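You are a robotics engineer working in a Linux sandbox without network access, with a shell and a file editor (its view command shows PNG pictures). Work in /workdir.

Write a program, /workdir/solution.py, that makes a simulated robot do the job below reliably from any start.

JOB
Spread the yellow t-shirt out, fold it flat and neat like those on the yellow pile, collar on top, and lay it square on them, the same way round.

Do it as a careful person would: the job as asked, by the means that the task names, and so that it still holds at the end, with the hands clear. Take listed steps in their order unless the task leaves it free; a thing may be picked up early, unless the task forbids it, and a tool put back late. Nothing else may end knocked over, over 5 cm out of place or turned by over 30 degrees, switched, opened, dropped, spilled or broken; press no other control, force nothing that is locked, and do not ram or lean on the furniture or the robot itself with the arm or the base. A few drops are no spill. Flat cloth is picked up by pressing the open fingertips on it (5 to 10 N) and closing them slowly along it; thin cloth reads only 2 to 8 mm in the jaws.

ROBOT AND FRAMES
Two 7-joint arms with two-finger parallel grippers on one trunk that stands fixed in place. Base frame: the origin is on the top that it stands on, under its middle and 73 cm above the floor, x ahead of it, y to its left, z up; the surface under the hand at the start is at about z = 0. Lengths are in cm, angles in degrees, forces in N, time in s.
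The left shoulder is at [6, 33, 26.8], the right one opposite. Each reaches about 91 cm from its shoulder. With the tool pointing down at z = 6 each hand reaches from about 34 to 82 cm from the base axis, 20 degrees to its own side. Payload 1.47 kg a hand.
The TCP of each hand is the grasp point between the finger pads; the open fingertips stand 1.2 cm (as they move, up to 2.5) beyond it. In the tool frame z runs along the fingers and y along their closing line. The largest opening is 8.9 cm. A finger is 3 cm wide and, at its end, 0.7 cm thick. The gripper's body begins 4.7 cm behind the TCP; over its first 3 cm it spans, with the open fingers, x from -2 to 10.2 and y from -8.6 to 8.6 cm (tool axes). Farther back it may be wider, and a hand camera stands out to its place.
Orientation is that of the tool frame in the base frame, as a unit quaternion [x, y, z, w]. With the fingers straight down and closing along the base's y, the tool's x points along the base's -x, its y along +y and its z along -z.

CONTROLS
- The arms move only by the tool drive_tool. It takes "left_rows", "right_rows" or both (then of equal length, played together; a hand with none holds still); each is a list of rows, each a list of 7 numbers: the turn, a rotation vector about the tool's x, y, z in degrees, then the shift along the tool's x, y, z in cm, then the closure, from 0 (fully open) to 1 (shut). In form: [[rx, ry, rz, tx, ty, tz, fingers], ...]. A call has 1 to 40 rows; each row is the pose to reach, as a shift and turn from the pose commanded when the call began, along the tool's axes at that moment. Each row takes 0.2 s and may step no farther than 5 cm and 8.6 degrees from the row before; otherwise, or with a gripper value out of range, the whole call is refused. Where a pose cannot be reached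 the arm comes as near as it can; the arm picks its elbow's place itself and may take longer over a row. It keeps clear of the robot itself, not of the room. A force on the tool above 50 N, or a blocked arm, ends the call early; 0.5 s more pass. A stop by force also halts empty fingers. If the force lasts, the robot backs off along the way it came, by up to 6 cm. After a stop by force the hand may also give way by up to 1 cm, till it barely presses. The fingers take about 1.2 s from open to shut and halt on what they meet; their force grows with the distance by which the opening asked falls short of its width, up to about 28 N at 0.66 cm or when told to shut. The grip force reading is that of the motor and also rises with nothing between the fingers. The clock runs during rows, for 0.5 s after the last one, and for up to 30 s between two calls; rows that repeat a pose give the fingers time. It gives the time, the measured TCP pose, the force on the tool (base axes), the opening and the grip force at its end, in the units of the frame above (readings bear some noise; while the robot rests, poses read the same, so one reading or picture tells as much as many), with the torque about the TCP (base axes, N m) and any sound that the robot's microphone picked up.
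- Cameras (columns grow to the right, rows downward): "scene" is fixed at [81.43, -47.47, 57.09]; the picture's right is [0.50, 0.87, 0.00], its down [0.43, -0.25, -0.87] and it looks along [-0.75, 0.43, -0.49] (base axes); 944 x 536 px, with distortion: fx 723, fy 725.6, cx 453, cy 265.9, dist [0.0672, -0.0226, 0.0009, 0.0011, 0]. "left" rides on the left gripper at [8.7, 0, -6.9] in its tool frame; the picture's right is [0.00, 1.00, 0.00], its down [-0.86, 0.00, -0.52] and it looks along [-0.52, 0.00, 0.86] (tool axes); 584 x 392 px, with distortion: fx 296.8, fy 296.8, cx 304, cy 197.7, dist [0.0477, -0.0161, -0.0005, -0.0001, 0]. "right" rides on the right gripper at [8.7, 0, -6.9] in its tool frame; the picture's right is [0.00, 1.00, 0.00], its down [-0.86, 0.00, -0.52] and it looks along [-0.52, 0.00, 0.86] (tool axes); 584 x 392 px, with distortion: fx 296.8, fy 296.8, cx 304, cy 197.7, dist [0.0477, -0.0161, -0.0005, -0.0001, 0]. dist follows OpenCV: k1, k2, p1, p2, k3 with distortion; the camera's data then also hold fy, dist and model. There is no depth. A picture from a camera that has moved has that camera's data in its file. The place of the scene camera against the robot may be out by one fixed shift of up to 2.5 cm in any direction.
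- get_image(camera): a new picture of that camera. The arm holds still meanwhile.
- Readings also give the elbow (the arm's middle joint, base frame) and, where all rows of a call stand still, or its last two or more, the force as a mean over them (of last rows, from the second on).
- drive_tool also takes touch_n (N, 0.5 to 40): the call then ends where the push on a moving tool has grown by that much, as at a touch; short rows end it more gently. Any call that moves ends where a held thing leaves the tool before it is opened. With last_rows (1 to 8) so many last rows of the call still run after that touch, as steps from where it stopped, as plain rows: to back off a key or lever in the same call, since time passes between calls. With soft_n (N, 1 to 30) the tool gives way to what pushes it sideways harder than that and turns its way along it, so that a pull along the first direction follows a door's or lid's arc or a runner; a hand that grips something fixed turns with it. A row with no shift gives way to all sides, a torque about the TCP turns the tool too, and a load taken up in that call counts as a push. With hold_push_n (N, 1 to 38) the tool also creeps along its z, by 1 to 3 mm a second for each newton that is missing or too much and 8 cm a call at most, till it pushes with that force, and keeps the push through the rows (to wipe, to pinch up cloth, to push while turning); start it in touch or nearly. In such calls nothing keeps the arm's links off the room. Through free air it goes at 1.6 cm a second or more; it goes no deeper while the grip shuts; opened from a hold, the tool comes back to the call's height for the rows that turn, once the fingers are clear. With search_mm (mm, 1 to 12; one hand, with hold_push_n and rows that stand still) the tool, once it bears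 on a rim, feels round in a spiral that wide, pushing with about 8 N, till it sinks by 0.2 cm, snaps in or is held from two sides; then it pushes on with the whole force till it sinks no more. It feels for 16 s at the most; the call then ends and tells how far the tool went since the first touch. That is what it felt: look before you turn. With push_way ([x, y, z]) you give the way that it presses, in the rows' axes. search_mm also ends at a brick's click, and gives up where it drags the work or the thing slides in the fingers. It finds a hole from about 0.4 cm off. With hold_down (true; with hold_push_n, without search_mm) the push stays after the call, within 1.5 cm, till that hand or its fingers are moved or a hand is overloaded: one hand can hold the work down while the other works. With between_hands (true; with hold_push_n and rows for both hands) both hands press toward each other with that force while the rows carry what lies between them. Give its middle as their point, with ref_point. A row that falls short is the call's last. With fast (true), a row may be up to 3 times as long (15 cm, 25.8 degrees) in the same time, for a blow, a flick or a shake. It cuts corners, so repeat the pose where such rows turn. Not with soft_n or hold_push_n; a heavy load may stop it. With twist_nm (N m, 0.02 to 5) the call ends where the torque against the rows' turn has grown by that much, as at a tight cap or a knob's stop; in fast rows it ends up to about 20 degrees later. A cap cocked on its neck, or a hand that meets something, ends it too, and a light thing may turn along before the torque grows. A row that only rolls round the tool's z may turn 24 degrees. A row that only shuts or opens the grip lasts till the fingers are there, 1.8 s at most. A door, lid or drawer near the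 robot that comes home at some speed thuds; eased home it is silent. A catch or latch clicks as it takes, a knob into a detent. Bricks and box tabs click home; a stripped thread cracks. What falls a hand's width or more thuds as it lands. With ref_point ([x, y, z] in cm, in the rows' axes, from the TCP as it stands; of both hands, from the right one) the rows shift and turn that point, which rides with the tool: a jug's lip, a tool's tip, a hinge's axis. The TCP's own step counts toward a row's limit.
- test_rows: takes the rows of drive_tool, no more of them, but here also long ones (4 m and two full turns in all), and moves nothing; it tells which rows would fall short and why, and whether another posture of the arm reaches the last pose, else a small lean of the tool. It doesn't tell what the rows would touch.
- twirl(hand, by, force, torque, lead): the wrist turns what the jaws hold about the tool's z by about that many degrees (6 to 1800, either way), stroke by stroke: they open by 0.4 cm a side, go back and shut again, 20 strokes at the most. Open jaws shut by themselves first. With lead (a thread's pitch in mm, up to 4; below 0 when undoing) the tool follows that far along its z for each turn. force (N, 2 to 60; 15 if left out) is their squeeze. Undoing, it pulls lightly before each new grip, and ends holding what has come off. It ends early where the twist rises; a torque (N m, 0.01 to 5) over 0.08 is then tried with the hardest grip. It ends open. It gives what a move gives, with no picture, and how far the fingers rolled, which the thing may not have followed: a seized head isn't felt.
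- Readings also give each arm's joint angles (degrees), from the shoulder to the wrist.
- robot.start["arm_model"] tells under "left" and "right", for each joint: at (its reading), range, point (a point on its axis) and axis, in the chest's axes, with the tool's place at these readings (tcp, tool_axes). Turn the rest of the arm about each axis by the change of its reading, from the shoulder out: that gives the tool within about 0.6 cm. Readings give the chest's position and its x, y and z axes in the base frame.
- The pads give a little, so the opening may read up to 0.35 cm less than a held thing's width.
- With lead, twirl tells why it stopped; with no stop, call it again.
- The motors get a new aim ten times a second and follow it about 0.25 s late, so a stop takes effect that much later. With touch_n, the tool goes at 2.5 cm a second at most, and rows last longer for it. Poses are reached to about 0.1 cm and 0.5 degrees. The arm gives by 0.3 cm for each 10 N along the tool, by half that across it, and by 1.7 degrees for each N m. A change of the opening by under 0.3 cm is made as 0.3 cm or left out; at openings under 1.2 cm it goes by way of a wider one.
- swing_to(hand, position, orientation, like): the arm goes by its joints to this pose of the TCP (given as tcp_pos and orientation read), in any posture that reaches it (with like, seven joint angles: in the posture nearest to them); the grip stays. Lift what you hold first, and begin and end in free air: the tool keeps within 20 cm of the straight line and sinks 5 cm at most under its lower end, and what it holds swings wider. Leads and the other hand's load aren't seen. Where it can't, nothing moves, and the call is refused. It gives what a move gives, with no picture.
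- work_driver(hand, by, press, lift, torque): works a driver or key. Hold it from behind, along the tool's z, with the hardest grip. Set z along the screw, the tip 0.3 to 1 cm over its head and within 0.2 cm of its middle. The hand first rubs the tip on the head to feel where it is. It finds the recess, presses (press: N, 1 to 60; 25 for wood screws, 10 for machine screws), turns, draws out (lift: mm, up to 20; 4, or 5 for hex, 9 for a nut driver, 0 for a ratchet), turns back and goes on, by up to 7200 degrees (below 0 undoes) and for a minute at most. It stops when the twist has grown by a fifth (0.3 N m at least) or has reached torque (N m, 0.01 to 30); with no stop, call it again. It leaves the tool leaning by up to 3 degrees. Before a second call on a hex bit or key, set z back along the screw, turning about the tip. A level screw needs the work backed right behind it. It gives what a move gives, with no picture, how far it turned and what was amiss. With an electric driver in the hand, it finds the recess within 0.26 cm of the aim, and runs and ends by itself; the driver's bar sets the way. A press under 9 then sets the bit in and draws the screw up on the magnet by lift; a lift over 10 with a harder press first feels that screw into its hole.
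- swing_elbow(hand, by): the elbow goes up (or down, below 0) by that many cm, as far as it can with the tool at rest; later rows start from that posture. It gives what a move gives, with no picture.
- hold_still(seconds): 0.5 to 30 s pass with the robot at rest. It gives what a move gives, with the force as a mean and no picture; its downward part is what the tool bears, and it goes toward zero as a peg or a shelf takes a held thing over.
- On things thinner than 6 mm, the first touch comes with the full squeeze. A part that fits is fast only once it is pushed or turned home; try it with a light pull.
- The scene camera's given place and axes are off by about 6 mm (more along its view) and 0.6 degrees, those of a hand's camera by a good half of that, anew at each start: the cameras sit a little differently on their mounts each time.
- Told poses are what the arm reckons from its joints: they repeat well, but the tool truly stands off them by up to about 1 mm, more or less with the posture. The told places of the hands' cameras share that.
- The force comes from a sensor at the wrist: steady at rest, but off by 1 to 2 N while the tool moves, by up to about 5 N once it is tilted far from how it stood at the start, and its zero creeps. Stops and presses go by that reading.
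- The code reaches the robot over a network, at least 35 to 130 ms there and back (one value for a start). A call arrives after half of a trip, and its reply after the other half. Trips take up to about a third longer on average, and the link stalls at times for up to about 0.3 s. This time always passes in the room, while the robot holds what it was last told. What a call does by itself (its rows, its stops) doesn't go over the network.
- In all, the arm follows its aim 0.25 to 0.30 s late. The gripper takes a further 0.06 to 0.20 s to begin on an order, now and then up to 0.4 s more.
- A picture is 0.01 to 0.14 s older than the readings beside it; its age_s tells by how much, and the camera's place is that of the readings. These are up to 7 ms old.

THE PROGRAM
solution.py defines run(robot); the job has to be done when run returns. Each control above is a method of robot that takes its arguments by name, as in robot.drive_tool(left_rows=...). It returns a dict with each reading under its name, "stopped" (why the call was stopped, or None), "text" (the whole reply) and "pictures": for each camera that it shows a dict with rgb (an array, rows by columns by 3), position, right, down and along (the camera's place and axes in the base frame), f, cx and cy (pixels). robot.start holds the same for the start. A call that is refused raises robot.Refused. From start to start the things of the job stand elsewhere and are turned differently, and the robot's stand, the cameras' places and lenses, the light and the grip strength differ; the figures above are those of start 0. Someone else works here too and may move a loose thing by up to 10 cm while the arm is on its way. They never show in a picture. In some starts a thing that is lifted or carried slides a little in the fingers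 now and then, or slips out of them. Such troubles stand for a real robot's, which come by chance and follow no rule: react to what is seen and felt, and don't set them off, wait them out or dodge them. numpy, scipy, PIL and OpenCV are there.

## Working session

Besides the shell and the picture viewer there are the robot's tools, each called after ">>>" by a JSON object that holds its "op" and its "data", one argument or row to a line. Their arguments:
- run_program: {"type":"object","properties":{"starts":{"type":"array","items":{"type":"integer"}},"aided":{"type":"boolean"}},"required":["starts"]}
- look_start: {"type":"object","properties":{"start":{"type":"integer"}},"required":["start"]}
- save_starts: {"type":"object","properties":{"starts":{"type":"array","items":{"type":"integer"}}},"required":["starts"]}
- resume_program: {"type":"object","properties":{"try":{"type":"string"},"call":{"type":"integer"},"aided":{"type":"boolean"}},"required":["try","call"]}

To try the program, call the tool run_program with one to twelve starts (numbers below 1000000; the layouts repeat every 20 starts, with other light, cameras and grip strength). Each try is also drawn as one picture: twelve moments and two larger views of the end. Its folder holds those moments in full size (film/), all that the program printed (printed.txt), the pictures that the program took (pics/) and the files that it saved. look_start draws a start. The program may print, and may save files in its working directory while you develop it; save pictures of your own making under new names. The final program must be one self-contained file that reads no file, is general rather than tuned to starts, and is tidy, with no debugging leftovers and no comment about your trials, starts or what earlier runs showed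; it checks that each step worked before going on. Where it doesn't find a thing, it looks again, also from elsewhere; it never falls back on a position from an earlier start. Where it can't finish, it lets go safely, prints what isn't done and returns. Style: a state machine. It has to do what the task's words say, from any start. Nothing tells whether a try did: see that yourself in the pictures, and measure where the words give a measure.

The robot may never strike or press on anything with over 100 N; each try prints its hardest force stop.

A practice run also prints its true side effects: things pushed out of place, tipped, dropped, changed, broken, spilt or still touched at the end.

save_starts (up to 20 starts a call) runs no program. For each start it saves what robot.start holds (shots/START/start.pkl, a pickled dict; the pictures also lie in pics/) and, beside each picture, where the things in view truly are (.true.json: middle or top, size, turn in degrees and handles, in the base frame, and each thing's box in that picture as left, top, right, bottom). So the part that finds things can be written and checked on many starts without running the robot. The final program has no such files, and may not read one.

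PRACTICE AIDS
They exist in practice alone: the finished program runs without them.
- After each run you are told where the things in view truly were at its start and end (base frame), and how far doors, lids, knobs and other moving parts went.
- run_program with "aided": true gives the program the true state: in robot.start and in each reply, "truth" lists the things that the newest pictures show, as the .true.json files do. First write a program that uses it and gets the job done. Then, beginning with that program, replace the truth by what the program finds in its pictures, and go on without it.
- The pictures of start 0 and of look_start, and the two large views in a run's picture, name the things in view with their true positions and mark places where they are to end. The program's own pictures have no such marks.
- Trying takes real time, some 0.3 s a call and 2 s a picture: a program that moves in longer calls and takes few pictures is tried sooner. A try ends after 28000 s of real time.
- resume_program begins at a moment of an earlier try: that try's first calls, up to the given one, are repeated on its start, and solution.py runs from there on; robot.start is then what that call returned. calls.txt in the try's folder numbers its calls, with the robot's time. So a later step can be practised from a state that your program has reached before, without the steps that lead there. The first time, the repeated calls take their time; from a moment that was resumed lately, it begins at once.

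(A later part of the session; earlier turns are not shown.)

```bash
cd /workdir && cat src/g_job.py
```

```text
# ---------------------------------------------------------------- the job

TIME_LIMIT = 1400.0
TIME_TO_START_OVER = 600.0
NEAREST, FARTHEST = 21.5, 71.0
TIP_INSET = 2.2
EDGE_WIDTH = 3.4
EDGE_BITE = EDGE_WIDTH - GAP
HEM_GRIP = HEM + [1.9, 0.0]
SLEEVE_GRIP = SLEEVE - [0.5, 0.4]
EDGE_LENGTH = 32.5
SLEEVE_RISE = 5.0
HALF_SPAN = 7.0


class Job:
    """The state machine: each state is a method that returns the next one."""

    def __init__(self, robot):
        self.robot = robot
        self.hands = Hands(robot)
        self.table = Table([*self.hands.shoulder.values(), (0, 0)])
        self.shape = self.holder = self.held_edge = None
        self.released = []
        self.trails = self.tip_lays = self.lays = self.turns = self.setbacks = 0
        self.undone = "the t-shirt is not spread out"

    def run(self):
        state = self.inspect_spread
        while state is not None and self.setbacks < 12 and self.time_left() > 0:
            try:
                state = state()
            except (Trouble, self.robot.Refused) as trouble:
                print("Setback:", trouble)
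                self.setbacks += 1
                state = self.recover
        if state is not None:
            self.give_up()
        print("Done: the folded t-shirt lies on the pile." if self.undone is None else "Not done: " + self.undone + ".")

    def time_left(self):
        return TIME_LIMIT - self.hands.state["clock"]

    def survey(self):
        """Pictures of the table from above; after a look that showed too little, from another place."""
        shift = [(0, 0), (6, 4), (4, -5)][self.table.failed_looks % 3]
        self.hands.travel({h: self.hands.survey_pose(h, shift) for h in HANDS})
        return [self.hands.view(h) for h in HANDS]

    def look(self):
        views = self.survey()
        self.table.see(views)
        return views

    def within_reach(self, hand, xy):
        radius = np.linalg.norm(xy - self.hands.shoulder[hand], axis=-1)
        return (radius > NEAREST) & (radius < FARTHEST)

    # ------------------------------------------------------------ spreading

    def inspect_spread(self):
        self.undone = "the t-shirt is not spread out"
        self.look()
        table = self.table
        if table.shirt is None:
            return self.clear_pile
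        openness = area(table.shirt) / SHIRT_AREA
        if openness < 0.72:
            return self.take_tips if openness > 0.35 else self.draw_out
        self.shape = Fit(table.shirt, SHIRT)
        if table.map.print_on(table.shirt) is not None or not self.lies_foldable():
            return self.take_edge
        least_open, most_flaw = (0.93, 1.0) if self.lays < 3 else (0.9, 1.5) if self.lays < 5 else (0.86, 2.5)
        if openness < least_open or max(self.flaw(side) for side in (1, -1)) > most_flaw:
            return self.take_edge
        return self.fold_sides

    def draw_out(self):
        """Takes the t-shirt by its sharpest tip."""
        hands, table = self.hands, self.table
        self.trails = 0
        for hand in HANDS:
            for tip, _ in tips_of(table.shirt):
                if self.within_reach(hand, tip) and table.can_pinch(tip):
                    hands.travel({OTHER[hand]: hands.waiting_pose(OTHER[hand])})
                    self.pinch_tip(hand, table.shirt, tip)
                    return self.trail_out
        return self.take_middle

    def take_middle(self):
        """Takes the t-shirt where it is thickest, when none of its tips can be had."""
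        hands, shirt = self.hands, self.table.shirt
        place = GRID[shirt][np.argmax(depth_inside(shirt)[shirt])]
        self.holder = min(HANDS, key=lambda h: abs(hands.radius(h, place) - 45))
        hands.travel({OTHER[self.holder]: hands.waiting_pose(OTHER[self.holder])})
        hands.pinch_top(self.holder, place, -0.3)
        return self.trail_out

    def clear_pile(self):
        """Takes up a t-shirt that lies amiss on the pile."""
        hands, pile = self.hands, self.table.pile
        self.trails = 0
        self.holder = "left" if self.within_reach("left", pile.origin) else "right"
        hands.travel({OTHER[self.holder]: hands.waiting_pose(OTHER[self.holder])})
        hands.pinch_top(self.holder, pile.origin, PILE_TOP)
        return self.trail_out

    def pinch_tip(self, hand, mask, tip):
        out = near_angle(pointing(mask, tip), 90 * SIDE[hand])
        spot = tip - TIP_INSET * direction(out)
        yaw = out + self.hands.camera_side(hand, [(spot, out), ((30, 20 * SIDE[hand]), 90 * SIDE[hand])])
        self.hands.pinch_tips({hand: (spot, out, yaw)})
        self.holder = hand

    def trail_out(self):
        """Trails the cloth over the table and takes its tail with the other hand, till two far corners are held."""
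        hands, hand = self.hands, self.holder
        self.tip_lays = self.lays = 0
        end = self.trail(hand)
        mask, tail = self.find_tail(OTHER[hand], end)
        self.trails += 1
        long = np.linalg.norm(tail - end) > (37 if self.trails < 2 else 27)
        if not long:
            hands.let_go([hand])
            hands.travel({hand: hands.waiting_pose(hand)})
            if self.trails > 3:
                raise Trouble("the t-shirt does not trail out")
        self.pinch_tip(OTHER[hand], mask, tail)
        return self.lay_diagonal if long else self.trail_out

    def trail(self, hand):
        """Lifts the cloth clear of the table and lays it down behind the hand, toward that hand's side."""
        hands, table, side = self.hands, self.table, SIDE[hand]
        x = table.far_edge - 13
        ys = side * np.arange(0, 38)
        free = np.cumprod(sample(table.room_to_things, np.c_[np.full(len(ys), x), ys]) > 9)
        end = np.array([x, ys[np.argmax(free * np.abs(ys))]])
        start = (min(x - 3, 50), np.clip(end[1] - 52 * side, -17, 17))
        yaw = hands.sideways(hand)
        high = hands.raised(hand, 36 if sample(table.room_to_pile, hands.tip(hand)[:2]) < 2 else HOVER)
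        hands.go({hand: [high, hands.reach(hand, start, 54, yaw - 60 * side), 2, hands.reach(hand, end, 8, yaw - 10 * side)]})
        hands.check_hold([hand])
        return end

    def find_tail(self, hand, end):
        hands, table, side = self.hands, self.table, SIDE[hand]
        hands.travel({hand: hands.overlook(hand, end + [-17, 44 * side], 48)})
        seen = Map([hands.view(hand)], 0.5)
        mask = table.cloth_near(seen, end + [-4, 25 * side], table.room_to_pile < 1.5)
        if mask is None or not (mask & seen.yellow).any():
            raise Trouble("the trailed t-shirt is not in view")
        rim = outline(mask & grow(seen.yellow, 1.0))
        worth = np.linalg.norm(rim - end, axis=1) * self.within_reach(hand, rim) * table.can_pinch(rim)
        if not worth.any():
            raise Trouble("the tail of the t-shirt is out of reach")
        return mask, rim[np.argmax(worth)]

    def lay_diagonal(self):
        """Stretches the two held corners apart and lays what hangs between them down, with its free corners in front."""
        hands, table = self.hands, self.table
        yaws = {h: hands.sideways(h) for h in HANDS}

        def line(frame, span, z):
            return {h: hands.reach(h, frame.at([0, SIDE[h] * span / 2]), z, yaws[h] + frame.angle) for h in HANDS}

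        middle = (hands.now("left")[1] + hands.now("right")[1]) / 2
        hands.follow([{h: hands.raised(h, 10) for h in HANDS},
                      line(Frame((table.far_edge - 36, np.clip(middle, -8, 4)), 0), hands.span() - 2, 42), 1])
        span = hands.stretch(54)
        box = cover_points(mirrored([[7, 0], [7, span / 2 + 3], [-12, span / 2 + 1], [-29, 10], [-29, 0]]))
        goal = table.best_place(lambda at, angle: np.minimum(table.room(at(box), -3, 0).min(1), 3) - 0.02 * abs(angle)
                                + 0.02 * at([0, 0])[:, 0, 0] - 0.03 * np.abs(at([0, 0])[:, 0, 1] + 5), range(-10, 11, 5))
        start = Frame((max(goal.origin[0] - 40, 25), np.clip(goal.origin[1], -6, 3)), 0)
        hands.follow([line(start, span, 33), 1, line(goal, span, 3.2)])
        hands.check_hold()
        self.released = [hands.tip(h)[:2] for h in HANDS]
        hands.let_go(HANDS)
        return self.inspect_spread

    def take_tips(self):
        """Takes two tips that lie as far apart as the corners of a side; tips that were just held are second choice."""
        hands, table = self.hands, self.table
        place = self.work_place()
        goals = self.side_goals(Frame(place.origin + [1, 2], place.angle))
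        tips = [(xy, bluntness + 0.3 * any(np.linalg.norm(xy - held) < 7 for held in self.released))
                for xy, bluntness in tips_of(table.shirt) if bluntness < 0.41 and table.can_pinch(xy)]
        pairs = [(abs(np.linalg.norm(a - b) - EDGE_LENGTH) + 12 * (cost_a + cost_b) + abs(a[0] - b[0]) / 10, a, b)
                 for a, cost_a in tips for b, cost_b in tips
                 if abs(np.linalg.norm(a - b) - EDGE_LENGTH) < 7 and a[1] > b[1] - 5]
        for _, left, right in sorted(pairs, key=lambda pair: pair[0]) if self.tip_lays < 2 else []:
            line = heading(goals["left"] - goals["right"])
            turn = line - near_angle(heading(left - right), 90)
            finals = {"left": line, "right": line - 180}
            outs = {h: near_angle(pointing(table.shirt, xy), finals[h] - turn) for h, xy in zip(HANDS, (left, right))}
            spots = {h: xy - TIP_INSET * direction(outs[h]) for h, xy in zip(HANDS, (left, right))}
            offsets = self.wrists(spots, outs, goals, finals)
            if offsets:
                self.tip_lays += 1
                hands.pinch_tips({h: (spots[h], outs[h], outs[h] + offsets[h]) for h in HANDS})
                self.held_edge = goals, {h: finals[h] + offsets[h] for h in HANDS}, 30.5
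                return self.lay_out
        return self.draw_out

    def wrists(self, spots, yaws, goals, final_yaws):
        """The half turns to add to each hand's yaw to take two spots to their goals; None if they cannot be taken."""
        hands = self.hands
        if not all(self.within_reach(h, spots[h]) for h in HANDS):
            return None
        offsets = {h: hands.camera_side(h, [(spots[h], yaws[h]), (goals[h], final_yaws[h])]) for h in HANDS}
        gap = hands.gap_at({h: tip_pose(spots[h], 0, yaws[h] + offsets[h], TIP_WIDTH) for h in HANDS})
        return offsets if gap > 1.0 else None

    def work_place(self):
        """Where the t-shirt is folded: collar to the left, in free room, with all four corners within reach."""
        table, rim, shoulder = self.table, cover_points(SHIRT), self.hands.shoulder

        def worth(at, angle):
            near_hem = np.linalg.norm(at(HEM_GRIP - [0, 1.3])[:, 0] - shoulder["right"], axis=-1)
            far_sleeve = np.linalg.norm(at((SLEEVE_GRIP - [0, 1.3]) * [1, -1])[:, 0] - shoulder["left"], axis=-1)
            margins = [table.room(at(rim), -1.5, 0.5).min(1), near_hem - NEAREST, FARTHEST - 1 - far_sleeve,
                       at(SLEEVE)[:, 0, 0] - 9]
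            return np.minimum(np.min(margins, axis=0), 4.0) - 0.03 * abs(angle - 95) - 0.02 * at([0, 0])[:, 0, 0]
        return table.best_place(worth, range(83, 116, 4))

    @staticmethod
    def side_goals(place):
        return {"left": place.at(SLEEVE_GRIP - [0, EDGE_BITE]), "right": place.at(HEM_GRIP - [0, EDGE_BITE])}

    def side_grips(self, side):
        """The places on the edge, at the sleeve and at the hem, where a side of the spread t-shirt is taken."""
        shape, flip = self.shape, np.array([1, side])
        sleeve = shape.local(shape.corner(SLEEVE * flip, 82 * side)) + [-0.5, -5 * side]
        hem = shape.local(shape.corner(HEM * flip, 135 * side)) + [1.9, -5 * side]
        grips = {}
        for hand, inside in (("left", sleeve), ("right", hem)):
            edge = shape.edge(shape.at(inside), shape.angle + 90 * side)
            overhang = np.clip(1.2 - sample(self.table.room_to_edge, edge), 0.0, 1.0)
            grips[hand] = edge - 2.0 * overhang * side * shape.axes[1]
        return grips

    def hem_grips(self):
        shape = self.shape
        edges = [shape.edge(shape.at(shape.local(shape.corner(HEM * [1, side], 135 * side)) + [5, -1.9 * side]),
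                            shape.angle + 180) for side in (1, -1)]
        return [dict(zip(HANDS, edges)), dict(zip(HANDS, edges[::-1]))]

    def can_take(self, grips, out):
        spots = {h: xy - 1.3 * direction(out) for h, xy in grips.items()}
        return (abs(near_angle(heading(grips["left"] - grips["right"]) - 90, 0)) < 112
                and all(self.within_reach(h, xy) and sample(self.table.room_to_pile, xy) > 1.5
                        and sample(self.table.room_to_things, xy) > 2.0 for h, xy in spots.items()))

    def lies_foldable(self):
        return (abs(self.shape.angle - 95) < 30
                and all(self.can_take(self.side_grips(side), self.shape.angle + 90 * side) for side in (1, -1)))

    def flaw(self, side):
        """How much is amiss at a side's two corners; up to 1 they fold well."""
        shape, flip = self.shape, np.array([1, side])
        return max(np.linalg.norm(shape.corner(SLEEVE * flip, 82 * side) - shape.at(SLEEVE * flip)) / 5.0,
                   np.linalg.norm(shape.corner(HEM * flip, 135 * side) - shape.at(HEM * flip)) / 3.5)

    def take_edge(self):
        """Takes the edge from which laying out anew brings the t-shirt nearest to lying face down, collar left."""
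        hands, shape = self.hands, self.shape
        face_up = self.table.map.print_on(shape.mask) is not None
        place = self.work_place()
        goals = self.side_goals(place)
        choices = [((face_up == (side == 1)) + 1.8 * np.clip(self.flaw(side), 0.6, 2.0) + 3 * (face_up and side == 1),
                    self.side_grips(side), shape.angle + 90 * side, goals, place.angle + 90) for side in (1, -1)]
        across = Frame((goals["left"] + goals["right"]) / 2 + [0, 3], 15)
        choices += [(10.0, grips, shape.angle + 180, {h: across.at([0, 14.2 * SIDE[h]]) for h in HANDS}, 195.0)
                    for grips in self.hem_grips()]
        for _, grips, out, goals, final_out in sorted(choices, key=lambda choice: choice[0]) if self.lays < 8 else []:
            line = goals["left"] - goals["right"]
            turn = near_angle(heading(line), 90) - near_angle(heading(grips["left"] - grips["right"]), 90)
            final = near_angle(final_out, out + turn, 180) + 90
            offsets = self.can_take(grips, out) and self.wrists(
                {h: grips[h] - 1.3 * direction(out) for h in HANDS}, dict.fromkeys(HANDS, out + 90), goals,
                dict.fromkeys(HANDS, final))
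            if offsets:
                self.lays += 1
                hands.pinch_edges({h: (grips[h], out, out + 90 + offsets[h]) for h in HANDS}, 2, EDGE_WIDTH)
                self.held_edge = goals, {h: final + offsets[h] for h in HANDS}, float(np.linalg.norm(line))
                return self.lay_out
        return self.take_tips if self.lays < 8 else self.draw_out

    def lay_out(self):
        """Lets the t-shirt hang from the held edge and draws it onto the table, toward the robot."""
        hands = self.hands
        goals, yaws, most = self.held_edge
        line = Frame((goals["left"] + goals["right"]) / 2, heading(goals["left"] - goals["right"]) - 90)
        way = Frame(line.origin, line.angle - np.degrees(np.arctan(SLEEVE_RISE / most)))

        def edge(ahead, z, span):
            level = np.sqrt(span ** 2 - SLEEVE_RISE ** 2)
            return {h: hands.reach(h, way.at([ahead, SIDE[h] * level / 2]), z + SIDE[h] * SLEEVE_RISE / 2, yaws[h])
                    for h in HANDS}

        hands.follow([{h: hands.raised(h, 9) for h in HANDS}, edge(28, 49, min(hands.span() - 0.5, most)), 1])
        hands.check_hold()
        span = hands.stretch(most)
        down = {h: hands.reach(h, line.at([0, SIDE[h] * span / 2]), 1.6, yaws[h]) for h in HANDS}
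        hands.follow([edge(47, 45.5, span), 4, edge(8.5, 6.5, span), down], step=4.2)
        hands.check_hold()
        self.released = [hands.tip(h)[:2] for h in HANDS]
        hands.brush_off(line.angle + 165, 0.8, 3.5)
        return self.inspect_spread

    # ------------------------------------------------------------ folding

    def fold_sides(self):
        """Folds each side, with its sleeve, onto the back."""
        shape = self.shape
        self.undone = "the t-shirt is not folded"
        for side, height in ((-1, 0.9), (1, 1.1)):
            edges, targets = self.side_grips(side), {}
            for hand, nominal in (("left", SLEEVE_GRIP), ("right", HEM_GRIP)):
                a, b = shape.local(edges[hand])
                targets[hand] = shape.at([a, side * (2 * FOLD_LINE - (abs(b) + nominal[1]) / 2)])
            self.hands.fold(edges, targets, shape.angle - 90 * side, 2, EDGE_WIDTH, height, 12.0)
        self.turns = 0
        return self.inspect_strip

    def inspect_strip(self):
        self.look()
        if self.table.shirt is None:
            raise Trouble("the t-shirt is not in view")
        self.shape = strip = Fit(self.table.shirt, STRIP, self.shape.angle + np.arange(-24, 25, 4))
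        widths = strip.centre_between_sides([14, 4, -8, -18])
        if widths.min() < 15 or widths.max() > 21 or strip.excess(2.2) > 5 or strip.lack(3.0) > 10:
            print("Setback: the sides are not folded evenly")
            return self.draw_out
        if abs(near_angle(strip.angle - 175, 0)) < 22 and self.can_take(self.shoulder_grips(), strip.angle):
            return self.fold_in_half
        if self.turns >= 3:
            print("Setback: the t-shirt does not turn")
            return self.draw_out
        return self.turn_strip

    def strip_place(self):
        """Where the strip is folded in half: its collar toward the robot, in free room and within reach."""
        table, rim = self.table, cover_points(STRIP)

        def worth(at, angle):
            margins = [np.linalg.norm(at([19, -HALF_SPAN * SIDE[h]])[:, 0] - self.hands.shoulder[h], axis=-1) - NEAREST - 1
                       for h in HANDS] + [table.room(at(rim), 1, 0).min(1)]
            return (np.minimum(np.min(margins, axis=0), 3) - 0.03 * abs(angle - 172)
                    - 0.1 * np.linalg.norm(at([0, 0])[:, 0] - [40, -5], axis=-1))
        return table.best_place(worth, range(164, 185, 4))

    def turn_strip(self):
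        """Slides the strip round till its collar points at the robot."""
        hands, strip, goal = self.hands, self.shape, self.strip_place()
        turn = near_angle(goal.angle - strip.angle, 0)
        shares = np.linspace(0, 1, 5 + int(abs(turn) / 4))
        frames = [Frame(strip.origin + (goal.origin - strip.origin) * u, strip.angle + turn * u) for u in shares]
        paths = {}
        for hand, a in (("left", 14.0), ("right", -15.0)):
            site = [a, 6.5 * np.sign(strip.local(frames[1].at([a, 0]))[1])]
            path = [(frame.at(site), strip.angle + turn * u) for frame, u in zip(frames, shares)]
            offset = hands.camera_side(hand, [path[0], path[-1]])
            paths[hand] = [(xy, yaw + offset) for xy, yaw in path]
        hands.drag(paths, 0.45, 2.0)
        self.turns += 1
        self.shape = goal
        return self.inspect_strip

    def shoulder_grips(self):
        strip = self.shape
        return {h: strip.edge(strip.at([10, -HALF_SPAN * SIDE[h]]), strip.angle) for h in HANDS}

    def fold_in_half(self):
        """Takes the shoulders over onto the hem."""
        strip = self.shape
        hem = np.median([strip.local(strip.edge(strip.at([-10, b]), strip.angle + 180))[0] for b in (-7, -5, 0, 5, 7)])
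        targets = {h: strip.at([hem + 0.9, -HALF_SPAN * SIDE[h]]) for h in HANDS}
        self.hands.fold(self.shoulder_grips(), targets, strip.angle + 180, 4, 4.2, 1.4, 25.0)
        self.undone = "the folded t-shirt is not on the pile"
        return self.inspect_packet

    # ------------------------------------------------------------ stacking

    def inspect_packet(self):
        views = self.look()
        table = self.table
        if table.shirt is None:
            raise Trouble("the t-shirt is not in view")
        self.shape = packet = table.fit_packet(Map(views, 1.2), table.shirt)
        if packet is not None:
            packet.centre_between_sides([-7, -2, 3, 6])
        if packet is None or packet.excess(2.0) > 4 or packet.lack(2.5) > 5:
            print("Setback: the t-shirt is not folded neatly")
            return self.draw_out
        return self.stack

    def stack(self):
        """Lifts the folded t-shirt by all layers of its collar end and lays it on the pile, fold first."""
        hands, packet, pile = self.hands, self.shape, self.table.pile
        half = HALF_SPAN - 0.2
        edges = {h: packet.edge(packet.at([0, half * SIDE[h]]), packet.angle) for h in HANDS}
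        bite = hands.pinch_edges({h: (edges[h] + 0.2 * packet.axes[0], packet.angle, packet.angle + 90 * SIDE[h])
                                  for h in HANDS}, 8, 4.5, sweep=1.5, least=0.4)
        held = np.mean([packet.local(edges[h])[0] - bite[h] for h in HANDS]) + 1.0
        hands.follow([hands.pair(packet, a, half, z, 10) for a, z in ((held, 6), (-3, 16), (-7, 25))], step=2.5)
        hands.check_hold()
        half = HALF_SPAN
        hands.follow([hands.pair(pile, -7, half, 26, 30), hands.pair(pile, -9, half, 24, 35), 3], step=2.5)
        hands.check_hold()
        hands.follow([hands.pair(pile, a, half, PILE_TOP + z, lean)
                      for a, z, lean in ((-9, 17.5, 35), (-1, 10.5, 35), (held, 2.6, 30))] + [1], step=1.6)
        hands.brush_off(pile.angle, PILE_TOP + 3.2)
        return self.inspect_pile

    def inspect_pile(self):
        table, pile = self.table, self.table.pile
        seen = Map(self.survey(), PILE_TOP + 1.5)
        self.shape = top = table.fit_packet(seen, grow(paint(pile.at(PACKET)), 6.0))
        if (top is not None and np.linalg.norm(top.origin - pile.origin) < 2.0
                and abs(near_angle(top.angle - pile.angle, 0)) < 10 and top.excess(2.5) < 5):
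            self.undone = None
            return None
        self.undone = "the t-shirt does not lie square on the pile"
        return self.clear_pile if self.time_left() > TIME_TO_START_OVER else None

    # ------------------------------------------------------------ setbacks

    def put_down(self):
        """Opens the hands, but for one that alone bears the t-shirt aloft; returns that one.

        Cloth that hangs from both hands is first lowered onto the middle of the table.
        """
        hands = self.hands
        bearing = [h for h in HANDS if hands.holds(h) and hands.now(h)[2] > 12]
        if len(bearing) == 2:
            shift = np.array([38, -8]) - (hands.tip("left") + hands.tip("right"))[:2] / 2
            hands.move({h: [hands.reach(h, hands.tip(h)[:2] + shift + [ahead, 0], z, hands.now(h)[3])
                            for ahead, z in ((8, max(hands.tip(h)[2], 25)), (0, 5))] for h in HANDS})
            bearing = []
        hands.move({h: changed(hands.now(h), width=FULL_WIDTH if bearing else TIP_WIDTH) for h in HANDS if h not in bearing})
        return bearing[0] if bearing else None

    def recover(self):
        hands = self.hands
        self.holder = self.put_down()
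        if self.holder is None:
            return self.inspect_spread
        other = OTHER[self.holder]
        hands.move({other: hands.waiting_pose(other)}, step=2.0, touch_n=15.0)
        hands.travel({other: hands.waiting_pose(other)})
        self.trails = 0
        return self.trail_out

    def give_up(self):
        """Lays down what is still held and takes the hands clear."""
        hands = self.hands
        try:
            hand = self.put_down()
            if hand is not None:
                hands.move({OTHER[hand]: hands.waiting_pose(OTHER[hand])})
                hands.move({hand: [hands.reach(hand, (42, -8), z, hands.now(hand)[3]) for z in (50, 8)]})
                hands.let_go([hand])
            hands.travel({h: hands.survey_pose(h) for h in HANDS})
        except (Trouble, self.robot.Refused) as trouble:
            print("Setback:", trouble)


def run(robot):
    Job(robot).run()
```

```bash
cd /workdir && for f in w/x1.py w/v.py w/v2.py w/mk.sh w/rp.py w/tools.py w/o.py w/pe.py w/dg.py w/lg.sh; do echo "=== $f"; cat $f; done; ls src_v2; ls -la
```

```text
=== w/x1.py
_run=run
def _wrap(name):
    f=getattr(Job,name)
    def g(self):
        print(f'>> {name} t={self.hands.state["clock"]:.0f}')
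        nxt=f(self); S=self.shape; T=self.table
        try:
            if name=='inspect_spread':
                print('   area',round(area(T.shirt)/SHIRT_AREA,2),'pile',T.pile.origin.round(1),round(T.pile.angle),end=' ')
                if area(T.shirt)>=.72*SHIRT_AREA: print('fit',S.origin.round(1),round(S.angle),'share',round(S.share,2),'up',T.map.shows_print(T.shirt),'flaw',[round(float(self.flaw(s)),1) for s in (1,-1)],'foldable',self.lies_foldable(),'pleats',{h[0]:(v[1]-v[0]).round(1).tolist() for h,v in self.pleats().items()},end='')
                print('')
            if name in('inspect_strip','inspect_packet') and S is not None:
                print('   fit',S.origin.round(1),round(S.angle),'share',round(S.share,2),'w',S.centre_between_sides([14,4,-8,-18] if name=='inspect_strip' else [-7,0,6]).round(1),'excess',S.excess(1.5),S.excess(2.5),'lack',S.lack(1.5),S.lack(3))
            if name=='lay_out': print('   goals',{h:v.round(1).tolist() for h,v in self.held_edge[0].items()})
        except Exception as e: print('dbg',repr(e))
        return nxt
    g.__name__=name; setattr(Job,name,g)
for _n in 'inspect_spread draw_out lay_diagonal take_free_corner take_edge lay_out smooth fold_sides inspect_strip turn_strip fold_in_half inspect_packet stack inspect_pile recover give_up'.split(): _wrap(_n)
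def run(robot):
    import traceback
    robot=Spy(robot); sid=IDS.get(tuple(robot.start['right_tcp_pos']),-1); globals().update(VARS(sid)); print('start',sid,VARS(sid))
    try: _run(robot)
    except Exception: print(traceback.format_exc())
=== w/v.py
def VARS(s): return dict(TIME_LIMIT=520,SLEEVE_RISE=[0.,4.,8.][s%3])
=== w/v2.py
def VARS(s): return dict(TIME_LIMIT=330,LAST_BRUSH=3.2)
def _first(self):
    self.shape=Frame((41,-4),180); Job.inspect_spread=lambda s:None; return self.inspect_strip
Job.inspect_spread=_first
=== w/mk.sh
#!/bin/bash
cd /workdir; (cat src/[a-y]_*.py; echo -n "IDS="; cat w/ids.txt; cat w/dbg.py "$@") > solution.py; python3 -m py_compile solution.py; date
=== w/rp.py
from tools import *
import re,types
def surveys(run,s):
    """(state, left view, right view, truth line) for each survey of a run"""
    d=f'/workdir/runs/{run}_start{s}'; fs={h:sorted(glob.glob(d+f'/pics/*_{h}.png'))[1:] for h in HANDS}; k={h:-1 for h in HANDS}; last={}; state=''; w={}
    for l in open(d+'/log.txt'):
        if l.startswith('>>'): state=l.split()[1]
        ws=re.findall(r' w([0-9.]+) q',l)
        if ws: w=dict(zip(HANDS,map(float,ws)))
        m=re.search(r' pic (left|right)',l)
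        if m:
            h=m[1]; k[h]+=1; f=fs[h][k[h]]; p=load(f); last[h]=(p,f)
            if h=='right' and p['position'][2]>56 and 'left' in last: yield state,[View(last[x][0],w[x]) for x in HANDS],os.path.basename(f)[:3],l
def job_for(s):
    st=pickle.load(open(f'/workdir/shots/{int(s)%20}/start.pkl','rb')); return Job(types.SimpleNamespace(start=st))
=== w/tools.py
import json,glob,sys,pickle,os
import numpy as np, cv2
sys.path.insert(0,'/workdir/w')
from mont import mont
np.set_printoptions(precision=1,suppress=True,linewidth=200)
for f in sorted(glob.glob('/workdir/src/[a-y]_*.py')): exec(compile(open(f).read(),f,'exec'))
def load(f):
    d=json.load(open(f[:-4]+'.json')); d['rgb']=cv2.imread(f)[...,::-1].copy(); return d
def ortho(c,x0=5,x1=75,y0=-50,y1=45,z=0.3,s=10,grid=True):
    X,Y=np.meshgrid(x1-np.arange(int((x1-x0)*s))/s,y1-np.arange(int((y1-y0)*s))/s,indexing='ij')
    uv=c.project(np.stack([X,Y,X*0+z],-1)).astype(np.float32)
    im=cv2.remap(c.rgb[...,::-1],uv[...,0],uv[...,1],cv2.INTER_CUBIC)
    if grid:
        for x in range(-20,100,10):
            for y in range(-80,80,10):
                p=(int((y1-y)*s),int((x1-x)*s)); cv2.drawMarker(im,p,(0,0,0),cv2.MARKER_CROSS,6)
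            cv2.putText(im,str(x),(2,int((x1-x)*s)+4),0,.4,(0,0,255),1)
        for y in range(-80,80,10): cv2.putText(im,str(y),(int((y1-y)*s)-10,12),0,.4,(0,0,255),1)
    return im
def edge(im,m,col):
    c,_=cv2.findContours(m.astype(np.uint8),cv2.RETR_LIST,cv2.CHAIN_APPROX_NONE); cv2.drawContours(im,c,-1,col,1)
def classes(M):
    c=np.zeros(GRID.shape[:2]+(3,),np.uint8); c[M.seen]=90
    for m,col in ((M.bare,(120,60,0)),(M.yellow,(0,200,200)),(M.red,(0,0,255)),(M.green,(0,255,0)),(M.violet,(255,0,255))): c[m]=col
    return c
=== w/o.py
from tools import *
# usage: o.py RUN COLS start[:i,j] ...   (all survey pictures of the right camera by default)
run=sys.argv[1]; ims=[]
for a in sys.argv[3:]:
    s,_,k=a.partition(':'); fs=sorted(glob.glob(f'/workdir/runs/{run}_start{s}/pics/*_right.png'))
    if k: fs=[fs[int(i)] for i in k.split(',')]
    else: fs=[f for f in fs if load(f)["position"][2]>60][int(os.environ.get("S",1)):]
    for f in fs:
        im=ortho(View(load(f)),12,76,-46,38,0.3,6); cv2.putText(im,f'{s}:{os.path.basename(f)}',(30,35),0,.5,(0,0,255),1); ims.append(im)
cv2.imwrite('/workdir/w/m.png',mont(ims,int(sys.argv[2]),int(os.environ.get('W',450))))
=== w/pe.py
from tools import *
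# end state on the pile: ortho crop of last left picture + crop of the scene film
run=sys.argv[1]; ims=[]
for s in sys.argv[2:]:
    fs=sorted(glob.glob(f'/workdir/runs/{run}_start{s}/pics/*_left.png')); fs=[f for f in fs if load(f)["position"][2]>60]
    T=Table([(6,33),(6,-33),(0,0)]); T.see([View(load(fs[0])),View(load(fs[0].replace(os.path.basename(fs[0])[:3],'%03d'%(int(os.path.basename(fs[0])[:3])+1)).replace('left','right')))])
    c=T.pile.origin
    im=ortho(View(load(fs[-1])),c[0]-18,c[0]+18,c[1]-18,c[1]+18,5.5,12,False)
    P=T.pile.at(PACKET); pts=np.c_[(c[1]+18-P[:,1])*12,(c[0]+18-P[:,0])*12].astype(np.int32); cv2.polylines(im,[pts],True,(0,0,255),1)
    cv2.putText(im,s,(5,20),0,.7,(0,0,255),2); ims.append(im)
    f=sorted(glob.glob(f'/workdir/runs/{run}_start{s}/film/*.png'))[-1]; sc=cv2.imread(f)
    p=load(f'/workdir/runs/{run}_start{s}/pics/000_scene.png') if os.path.exists(f'/workdir/runs/{run}_start{s}/pics/000_scene.png') else None
    if p:
        v=np.array([p['right'],p['down'],p['along']])@(np.r_[c,4]-p['position']); u=v[:2]/v[2]*p['f']+[p['cx'],p['cy']]; u*=sc.shape[1]/p['rgb'].shape[1]
        r=int(110*sc.shape[1]/944); sc=cv2.getRectSubPix(sc,(2*r,2*r),tuple(map(float,u)))
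    ims.append(cv2.resize(sc,(432,432),interpolation=cv2.INTER_CUBIC))
cv2.imwrite('/workdir/w/m.png',mont(ims,int(os.environ.get('C',4)),int(os.environ.get('W',400))))
=== w/dg.py
from tools import *
import re
# pictures following a given state, with the true corners drawn:  dg.py RUN STATE COLS starts...
run,state,cols=sys.argv[1],sys.argv[2],int(sys.argv[3]); ims=[]
for s in sys.argv[4:]:
    d=f'/workdir/runs/{run}_start{s}'; fs=sorted(glob.glob(d+'/pics/*_right.png'))[1:]; k=-1; want=False
    for l in open(d+'/log.txt'):
        if l.startswith('>> '+state): want=True
        if ' pic right' in l:
            k+=1; p=load(fs[k])
            if want and p['position'][2]>60:
                want=False; x0,x1,y0,y1=[float(v) for v in os.environ.get('BOX','28,72,-40,25').split(',')]
                im=ortho(View(p),x0,x1,y0,y1,0.3,8,False)
                m=re.search(r'own (\[\[.*\]\]) neck (\[.*?\])',l)
                if m:
                    for i,c in enumerate(eval(m[1])+[eval(m[2])]):
                        q=(int((y1-c[1])*8),int((x1-c[0])*8)); cv2.circle(im,q,4,(0,0,255),-1); cv2.putText(im,'HHSSN'[i],(q[0]+4,q[1]-4),0,.6,(0,0,160),2)
                cv2.putText(im,f'{s}:{os.path.basename(fs[k])[:3]}',(5,im.shape[0]-8),0,.7,(255,255,255),2); ims.append(im)
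cv2.imwrite('/workdir/w/m.png',mont(ims,cols,int(os.environ.get('W',380))))
=== w/lg.sh
#!/bin/bash
# compact log
sed -E 's/ R=[0-9]+//; s/ q=[^]]*] e=[^]]*]//g; s/own .* open/open/; s/, /,/g; s/np.float32//g; s/array//g' /workdir/runs/$1/log.txt | grep -v "pic \(left\|scene\)" | cut -c1-${2:-170}
a_head.py
b_see.py
c_shape.py
d_move.py
e_table.py
f_cloth.py
g_job.py
total 108
drwxr-xr-x 12 agent agent  4096 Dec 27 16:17 .
drwxr-xr-x 22 root  root   4096 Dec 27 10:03 ..
drwxr-xr-x  2 agent agent  4096 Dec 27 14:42 __pycache__
drwxr-xr-x  2 agent agent  4096 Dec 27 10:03 pics
drwxr-xr-x 70 agent agent  4096 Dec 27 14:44 runs
drwxr-xr-x 22 agent agent  4096 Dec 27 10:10 shots
-rw-r--r--  1 agent agent 59973 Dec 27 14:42 solution.py
drwxr-xr-x  2 agent agent  4096 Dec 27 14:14 src
drwxr-xr-x  2 agent agent  4096 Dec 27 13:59 src_old1
drwxr-xr-x  2 agent agent  4096 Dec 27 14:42 src_v1
drwxr-xr-x  2 agent agent  4096 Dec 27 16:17 src_v2
drwxr-xr-x  3 agent agent  4096 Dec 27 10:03 start0
drwxr-xr-x  2 agent agent  4096 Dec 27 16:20 w
```

```bash
cd /workdir && cat w/dbg.py; cat w/ids.txt; echo; cat w/mock2.py | head -150; w/lg.sh 021_start2 150 | grep -v "^ *[0-9]* " | head -80
```

```text
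import time
T0=time.time()
class Spy:
    def __init__(s,r):
        s.r=r; s.start=r.start; s.Refused=r.Refused; s.truth=r.start.get('truth'); s.n=0
    def __getattr__(s,name):
        f=getattr(s.r,name)
        def g(**kw):
            L=f(**kw); s.n+=1
            if name=='get_image':
                t=''
                if L.get('truth'):
                    s.truth=L['truth']
                    for x in L['truth']:
                        if x['name']=='yellow t-shirt': t=f"own {x['own_corners']} neck {x['neck']} open {x['lies_open']} top {x['top_z']}"
                print(f"  #{s.n} pic {kw['camera']} {t}",flush=True)
            elif name!='test_rows':
                n=len(kw.get('left_rows') or kw.get('right_rows') or [])
                notes=[l for l in L['text'].split('\n') if not l.startswith(('clock','left_','right_','chest','left joints','right joints'))]
                print(f"  #{s.n} {name[:5]}{n} t={L['clock']} R={time.time()-T0:.0f}",*[f"|{h[0]} {L[h+'_tcp_pos']} F{L[h+'_ft_force']} w{L[h+'_grip_width']} q={np.round(L[h+'_joint angles']).astype(int).tolist()} e={np.round(L[h+'_elbow']).astype(int).tolist()}" for h in HANDS],*notes,flush=True)
            return L
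        return g
import builtins
_LOG=open('log.txt','w')
def print(*a,**k):
    builtins.print(*a,file=_LOG,flush=True)
{(39.1, -41.77, 33.23): 0, (45.36, -45.32, 26.22): 1, (35.4, -29.8, 35.07): 2, (38.69, -36.79, 28.83): 3, (41.0, -38.89, 30.83): 4, (36.58, -46.31, 33.17): 5, (44.4, -47.2, 30.95): 6, (36.94, -52.67, 31.05): 7, (43.93, -46.12, 33.44): 8, (36.43, -39.49, 33.49): 9, (43.99, -37.29, 31.62): 10, (44.05, -46.51, 26.03): 11, (48.22, -42.7, 31.82): 12, (39.07, -41.94, 36.48): 13, (34.01, -19.28, 34.04): 14, (37.14, -27.64, 34.96): 15, (37.69, -33.62, 32.5): 16, (35.23, -35.28, 33.58): 17, (38.78, -50.99, 33.04): 18, (39.54, -50.4, 33.23): 19}

import sys,json,os,numpy as np,cv2
sys.path.insert(0,'/workdir/w')
from mock import Mock,Refused,Cam,Rot
from scipy.spatial import Delaunay
G={}; exec(compile(open('/workdir/solution.py').read(),'solution.py','exec'),G)
SH=G['SHIRT']; PK=G['PACKET']
class Cloth:
    def __init__(s):
        rim=np.vstack([np.linspace(a,b,max(1,int(round(np.linalg.norm(b-a)/2.4))),endpoint=False) for a,b in zip(SH,np.roll(SH,-1,0))])
        P=SH.astype(np.float32); ins=lambda p:cv2.pointPolygonTest(P,(float(p[0]),float(p[1])),True)
        g=[(a,b+1.2*(i%2)) for i,a in enumerate(np.arange(-22,22,2.1)) for b in np.arange(-26.4,26,2.4)]
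        s.uv=np.vstack([rim,[p for p in g if ins(p)>1.2]])
        s.tri=np.array([t for t in Delaunay(s.uv).simplices if ins(s.uv[t].mean(0))>0.1])
        E={};
        for t in s.tri:
            for i in range(3): E.setdefault(tuple(sorted((t[i],t[(i+1)%3]))),[]).append(t[(i+2)%3])
        def col(L):
            B=[]
            for e in L:
                for b,u in B:
                    if e[0] not in u and e[1] not in u: b.append(e); u.update(e); break
                else: B.append(([e],set(e)))
            return [(np.array(b)[:,0],np.array(b)[:,1],np.linalg.norm(s.uv[np.array(b)[:,0]]-s.uv[np.array(b)[:,1]],axis=1)) for b,u in B]
        s.B=col(list(E)); s.bend=np.array([v for v in E.values() if len(v)==2]); s.bl=np.linalg.norm(s.uv[s.bend[:,0]]-s.uv[s.bend[:,1]],axis=1)
        s.x=np.c_[s.uv,0*s.uv[:,0]]; s.v=0*s.x; s.grip={}; s.land=np.zeros(len(s.x)); s.t=0; s.floor=lambda p:0*p[:,0]
    def step(s,P0,P1,n=40):
        if not s.grip and np.abs(s.v).max()<.5: return
        dt=.2/n
        for k in range(n):
            s.t+=dt; old=s.x.copy(); s.v[:,2]-=981*dt; s.v*=.975; x=s.x+s.v*dt; w=np.ones(len(x))
            for h,(idx,off) in s.grip.items(): x[idx]=P0[h]+(P1[h]-P0[h])*(k+1)/n+off; w[idx]=1e-6
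            for it in range(2):
              for i,j,l in s.B:
                d=x[j]-x[i]; L=np.sqrt((d*d).sum(1))+1e-9; c=d*((L-l)/L/(w[i]+w[j])*(w[i]+w[j]>.5)*np.where(L>l,1,.3))[:,None]; x[i]+=c*w[i,None]; x[j]-=c*w[j,None]
            d=x[s.bend[:,1]]-x[s.bend[:,0]]; L=np.linalg.norm(d,axis=1)+1e-9; c=d*((L-s.bl)/L*.03)[:,None]
            dx=np.zeros_like(x); np.add.at(dx,s.bend[:,0],c); np.add.at(dx,s.bend[:,1],-c); x+=dx*w[:,None]
            for h,(idx,off) in s.grip.items():
                d=x-x[idx[0]]; L=np.linalg.norm(d,axis=1)+1e-9; m=np.linalg.norm(s.uv-s.uv[idx[0]],axis=1)*1.03+1; x-=d*(np.maximum(L-m,0)/L*w)[:,None]
            f=s.floor(x); pen=f-x[:,2]; hit=(pen>0)&(w>.5); x[hit,2]=f[hit]
            t=(x-old)[:,:2]; tl=np.linalg.norm(t,axis=1)+1e-9; x[:,:2]-=t*(np.minimum(1,.8*np.minimum(pen,.06)/tl)*hit)[:,None]
            s.v=np.clip((x-old)/dt,-150,150); s.v[hit,2]=np.minimum(s.v[hit,2],0); s.x=x; s.land[x[:,2]>f+1.0]=s.t
class M2(Mock):
    def __init__(s,sid,init='heap'):
        super().__init__(sid); s.c=c=Cloth(); s.n=0; s.pressing=[]
        T={t['name']:t for t in sorted(s.things,key=lambda t:t['centre'][2])}
        for f in ('left','right'):
            for t in json.load(open(f'/workdir/shots/{sid}/pics/000_{f}.true.json'))['things']: T.setdefault(t['name'],t)
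        s.T=T; p=T['folded yellow t-shirt']; s.pile=G['Frame'](p['centre'][:2],p['yaw']+90); s.cand=np.array(T['gift candle']['centre'][:2])
        c.floor=lambda x:np.clip(4+2*np.minimum(11-abs(s.pile.local(x[:,:2])[:,0]),9-abs(s.pile.local(x[:,:2])[:,1])),0,4)-np.clip(3*(x[:,0]-s.cand[0]-16),0,60)
        o=np.array(T['yellow t-shirt']['centre'][:2]); a,b=c.uv.T
        if init=='heap':
            s.heap=1
            tri=lambda u,p:abs((u+p/2)%(2*p)-p)-p/2
            c.x=np.c_[o[0]-tri(a-4,17)*-1*np.sign(tri(18,17))+np.maximum(a-19,0)*(b>0)*1.5,o[1]+tri(b,18),0*a+.1]
        else:
            c.x=np.c_[G['Frame'](init[:2],init[2]).at(c.uv*[1,init[3]]),0*a]
    def setp(s,h,p,r,fresh=False):
        super().setp(h,p,r,fresh)
    def check(s):
        super().check(); c=s.c
        P={h:np.array(s.S[h+'_tcp_pos'])+Rot.from_quat(s.S[h+'_orientation']).apply([0,0,2.2]) for h in s.kin}; P0=getattr(s,'P',P); s.P=P
        for h in P:
            w=s.S[h+'_grip_width']; fl=c.floor(P[h][None])[0]
            s.S[h+'_ft_force']=[0,0,7. if P[h][2]<fl+.75 and fl>=0 else 0.]
            if w>1: c.grip.pop(h,None); s.__dict__['sh'+h]=False
            elif not s.__dict__.get('sh'+h):
                s.__dict__['sh'+h]=True; d=np.linalg.norm(c.x-P[h],axis=1); idx=np.argsort(d)[:(d<1.9).sum()]
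                if len(idx) and getattr(s,'heap',0): s.heap=0; idx=np.argsort(np.linalg.norm(c.uv-[21,4.8],axis=1))[:3]; c.x[idx]=P[h]+(c.x[idx]-c.x[idx[0]])
                if len(idx): c.grip[h]=(idx,(c.x[idx]-P[h])*[.5,.5,0]); print('   grip',h,c.uv[idx[0]].round(),len(idx))
            if s.pressing and h in s.pressing and h not in c.grip:
                d=np.linalg.norm((c.x-P[h])[:,:2],axis=1); idx=np.argsort(d)[:(d<2).sum()]
                if len(idx): c.grip[h]=(idx,c.x[idx]-P[h])
            if w<1 and h not in c.grip: s.S[h+'_grip_width']=0.0
        c.step(P0,P)
        for k in (0,9,18):
            if (np.linalg.norm(c.x-[s.cand[0]-k,s.cand[1],1],axis=1)<3.3).any() and c.grip: print('   !!cloth at obstacle',k)
    def taut(s):
        g=s.c.grip
        return len(g)==2 and np.linalg.norm(s.P['left']-s.P['right'])>np.linalg.norm(s.c.uv[g['left'][0][0]]-s.c.uv[g['right'][0][0]])
    def drive_tool(s,**kw):
        s.pressing=[h for h in s.kin if h+'_rows' in kw] if kw.get('hold_push_n') else []
        o=super().drive_tool(**kw); s.check(); s.check()
        for h in s.pressing: s.c.grip.pop(h,None)
        s.pressing=[]; return o
    def get_image(s,camera):
        d=dict(s.start['pictures'][camera]); c=s.c
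        if camera!='scene':
            r=Rot.from_quat(s.S[camera+'_orientation'])
            d.update(position=np.array(s.S[camera+'_tcp_pos'])+r.apply([8.7,0,-6.9]),right=r.apply([0,1,0]),down=r.apply([-.857,0,-.516]),along=r.apply([-.516,0,.857]))
        cam=Cam(d); im=np.zeros_like(d['rgb']); im[:]=(170,120,80); V=G['View'](d)
        def fill(P,z,col):
            P=np.array(P,float); Q=np.vstack([np.linspace(a,b,20) for a,b in zip(P,np.roll(P,-1,0))])
            cv2.fillPoly(im,[np.clip(V.project(np.c_[Q,np.full(len(Q),z)]),-5000,5000).round().astype(np.int32)],col)
        cx,cy=s.cand; ring=lambda r,a1=6.3:r*np.c_[np.cos(np.arange(0,a1,.3)-1.5),np.sin(np.arange(0,a1,.3)-1.5)]
        fill([(cx-66,cy-36),(cx+16,cy-36),(cx+16,cy+84),(cx-66,cy+84)],0,(110,150,200))
        for k in (0,9,18): fill(s.cand-[k,0]+ring(3),1,(200,110,60))
        fill(s.pile.at(PK),4,(225,195,70)); cols=((7.5,(230,90,60)),(5.5,(120,200,60)),(3.8,(140,90,200)),(2,(225,195,70)))
        for r,col in cols: fill(s.pile.at(ring(r,3.2)+[-8.5,0]),4,col)
        px=np.clip(V.project(c.x),-5000,5000).round().astype(np.int32); X=c.x[c.tri]; nz=np.cross(X[:,1]-X[:,0],X[:,2]-X[:,0])[:,2]
        U=c.uv[c.tri]; u1,u2=U[:,1]-U[:,0],U[:,2]-U[:,0]; sg=np.sign(u1[:,0]*u2[:,1]-u1[:,1]*u2[:,0])
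        for i in np.argsort(c.land[c.tri].mean(1)):
            col=(225,195,70) if nz[i]*sg[i]>0 else (205,180,60); m=U[i].mean(0)
            if nz[i]*sg[i]>0 and m[0]>2:
                for r,k in cols:
                    if np.linalg.norm(m-[2.4,0])<r: col=k
            cv2.fillConvexPoly(im,px[c.tri[i]],col)
        d['rgb']=im; s.n+=1
        if camera!='scene': cv2.imwrite(f'/tmp/mock/{s.n:03d}.png',V.onto(im,.3)[30:330,40:460,::-1])
        o=s.out(); o['pictures']={camera:d}; return o
if __name__=='__main__':
    os.system('rm -rf /tmp/mock; mkdir /tmp/mock'); G['print']=lambda *a,**k:None if str(a[0]).startswith('  #') and not os.environ.get('V') else print(*a)
    init=eval(os.environ.get('INIT',"'heap'"))
    for sid in map(int,sys.argv[1:]):
        m=M2(sid,init); G['run'](m); print('clock',m.S['clock'])
start 2 {'TIME_LIMIT': 520,'SLEEVE_RISE': 8.0}
>> inspect_spread t=0

>> draw_out t=9
>> lay_diagonal t=72
>> inspect_spread t=88

>> take_free_corner t=95
>> lay_out t=119
>> inspect_spread t=136
fit [44.9 -6.2] 17 share 0.67 up True flaw [1.6,1.2] foldable False pleats {'l': [-3.7,4.2]}

>> take_edge t=145
>> lay_out t=165
>> inspect_spread t=181
fit [41.1 -7.6] 100 share 0.82 up True flaw [1.2,0.4] foldable True pleats {'l': [-3.8,-2.1]}

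>> take_edge t=192
>> lay_out t=219
>> inspect_spread t=234
fit [44.2 -7.3] 92 share 0.88 up False flaw [0.3,0.3] foldable True pleats {'l': [1.7,1.2]}

>> smooth t=242
>> inspect_spread t=257
fit [44.1 -7.2] 93 share 0.97 up False flaw [0.1,0.3] foldable True pleats {}

>> fold_sides t=265
>> inspect_strip t=310
>> turn_strip t=316
>> inspect_strip t=338
>> fold_in_half t=347
>> inspect_packet t=378
>> stack t=385
>> inspect_pile t=418
Not done: the t-shirt does not lie square on the pile.
```

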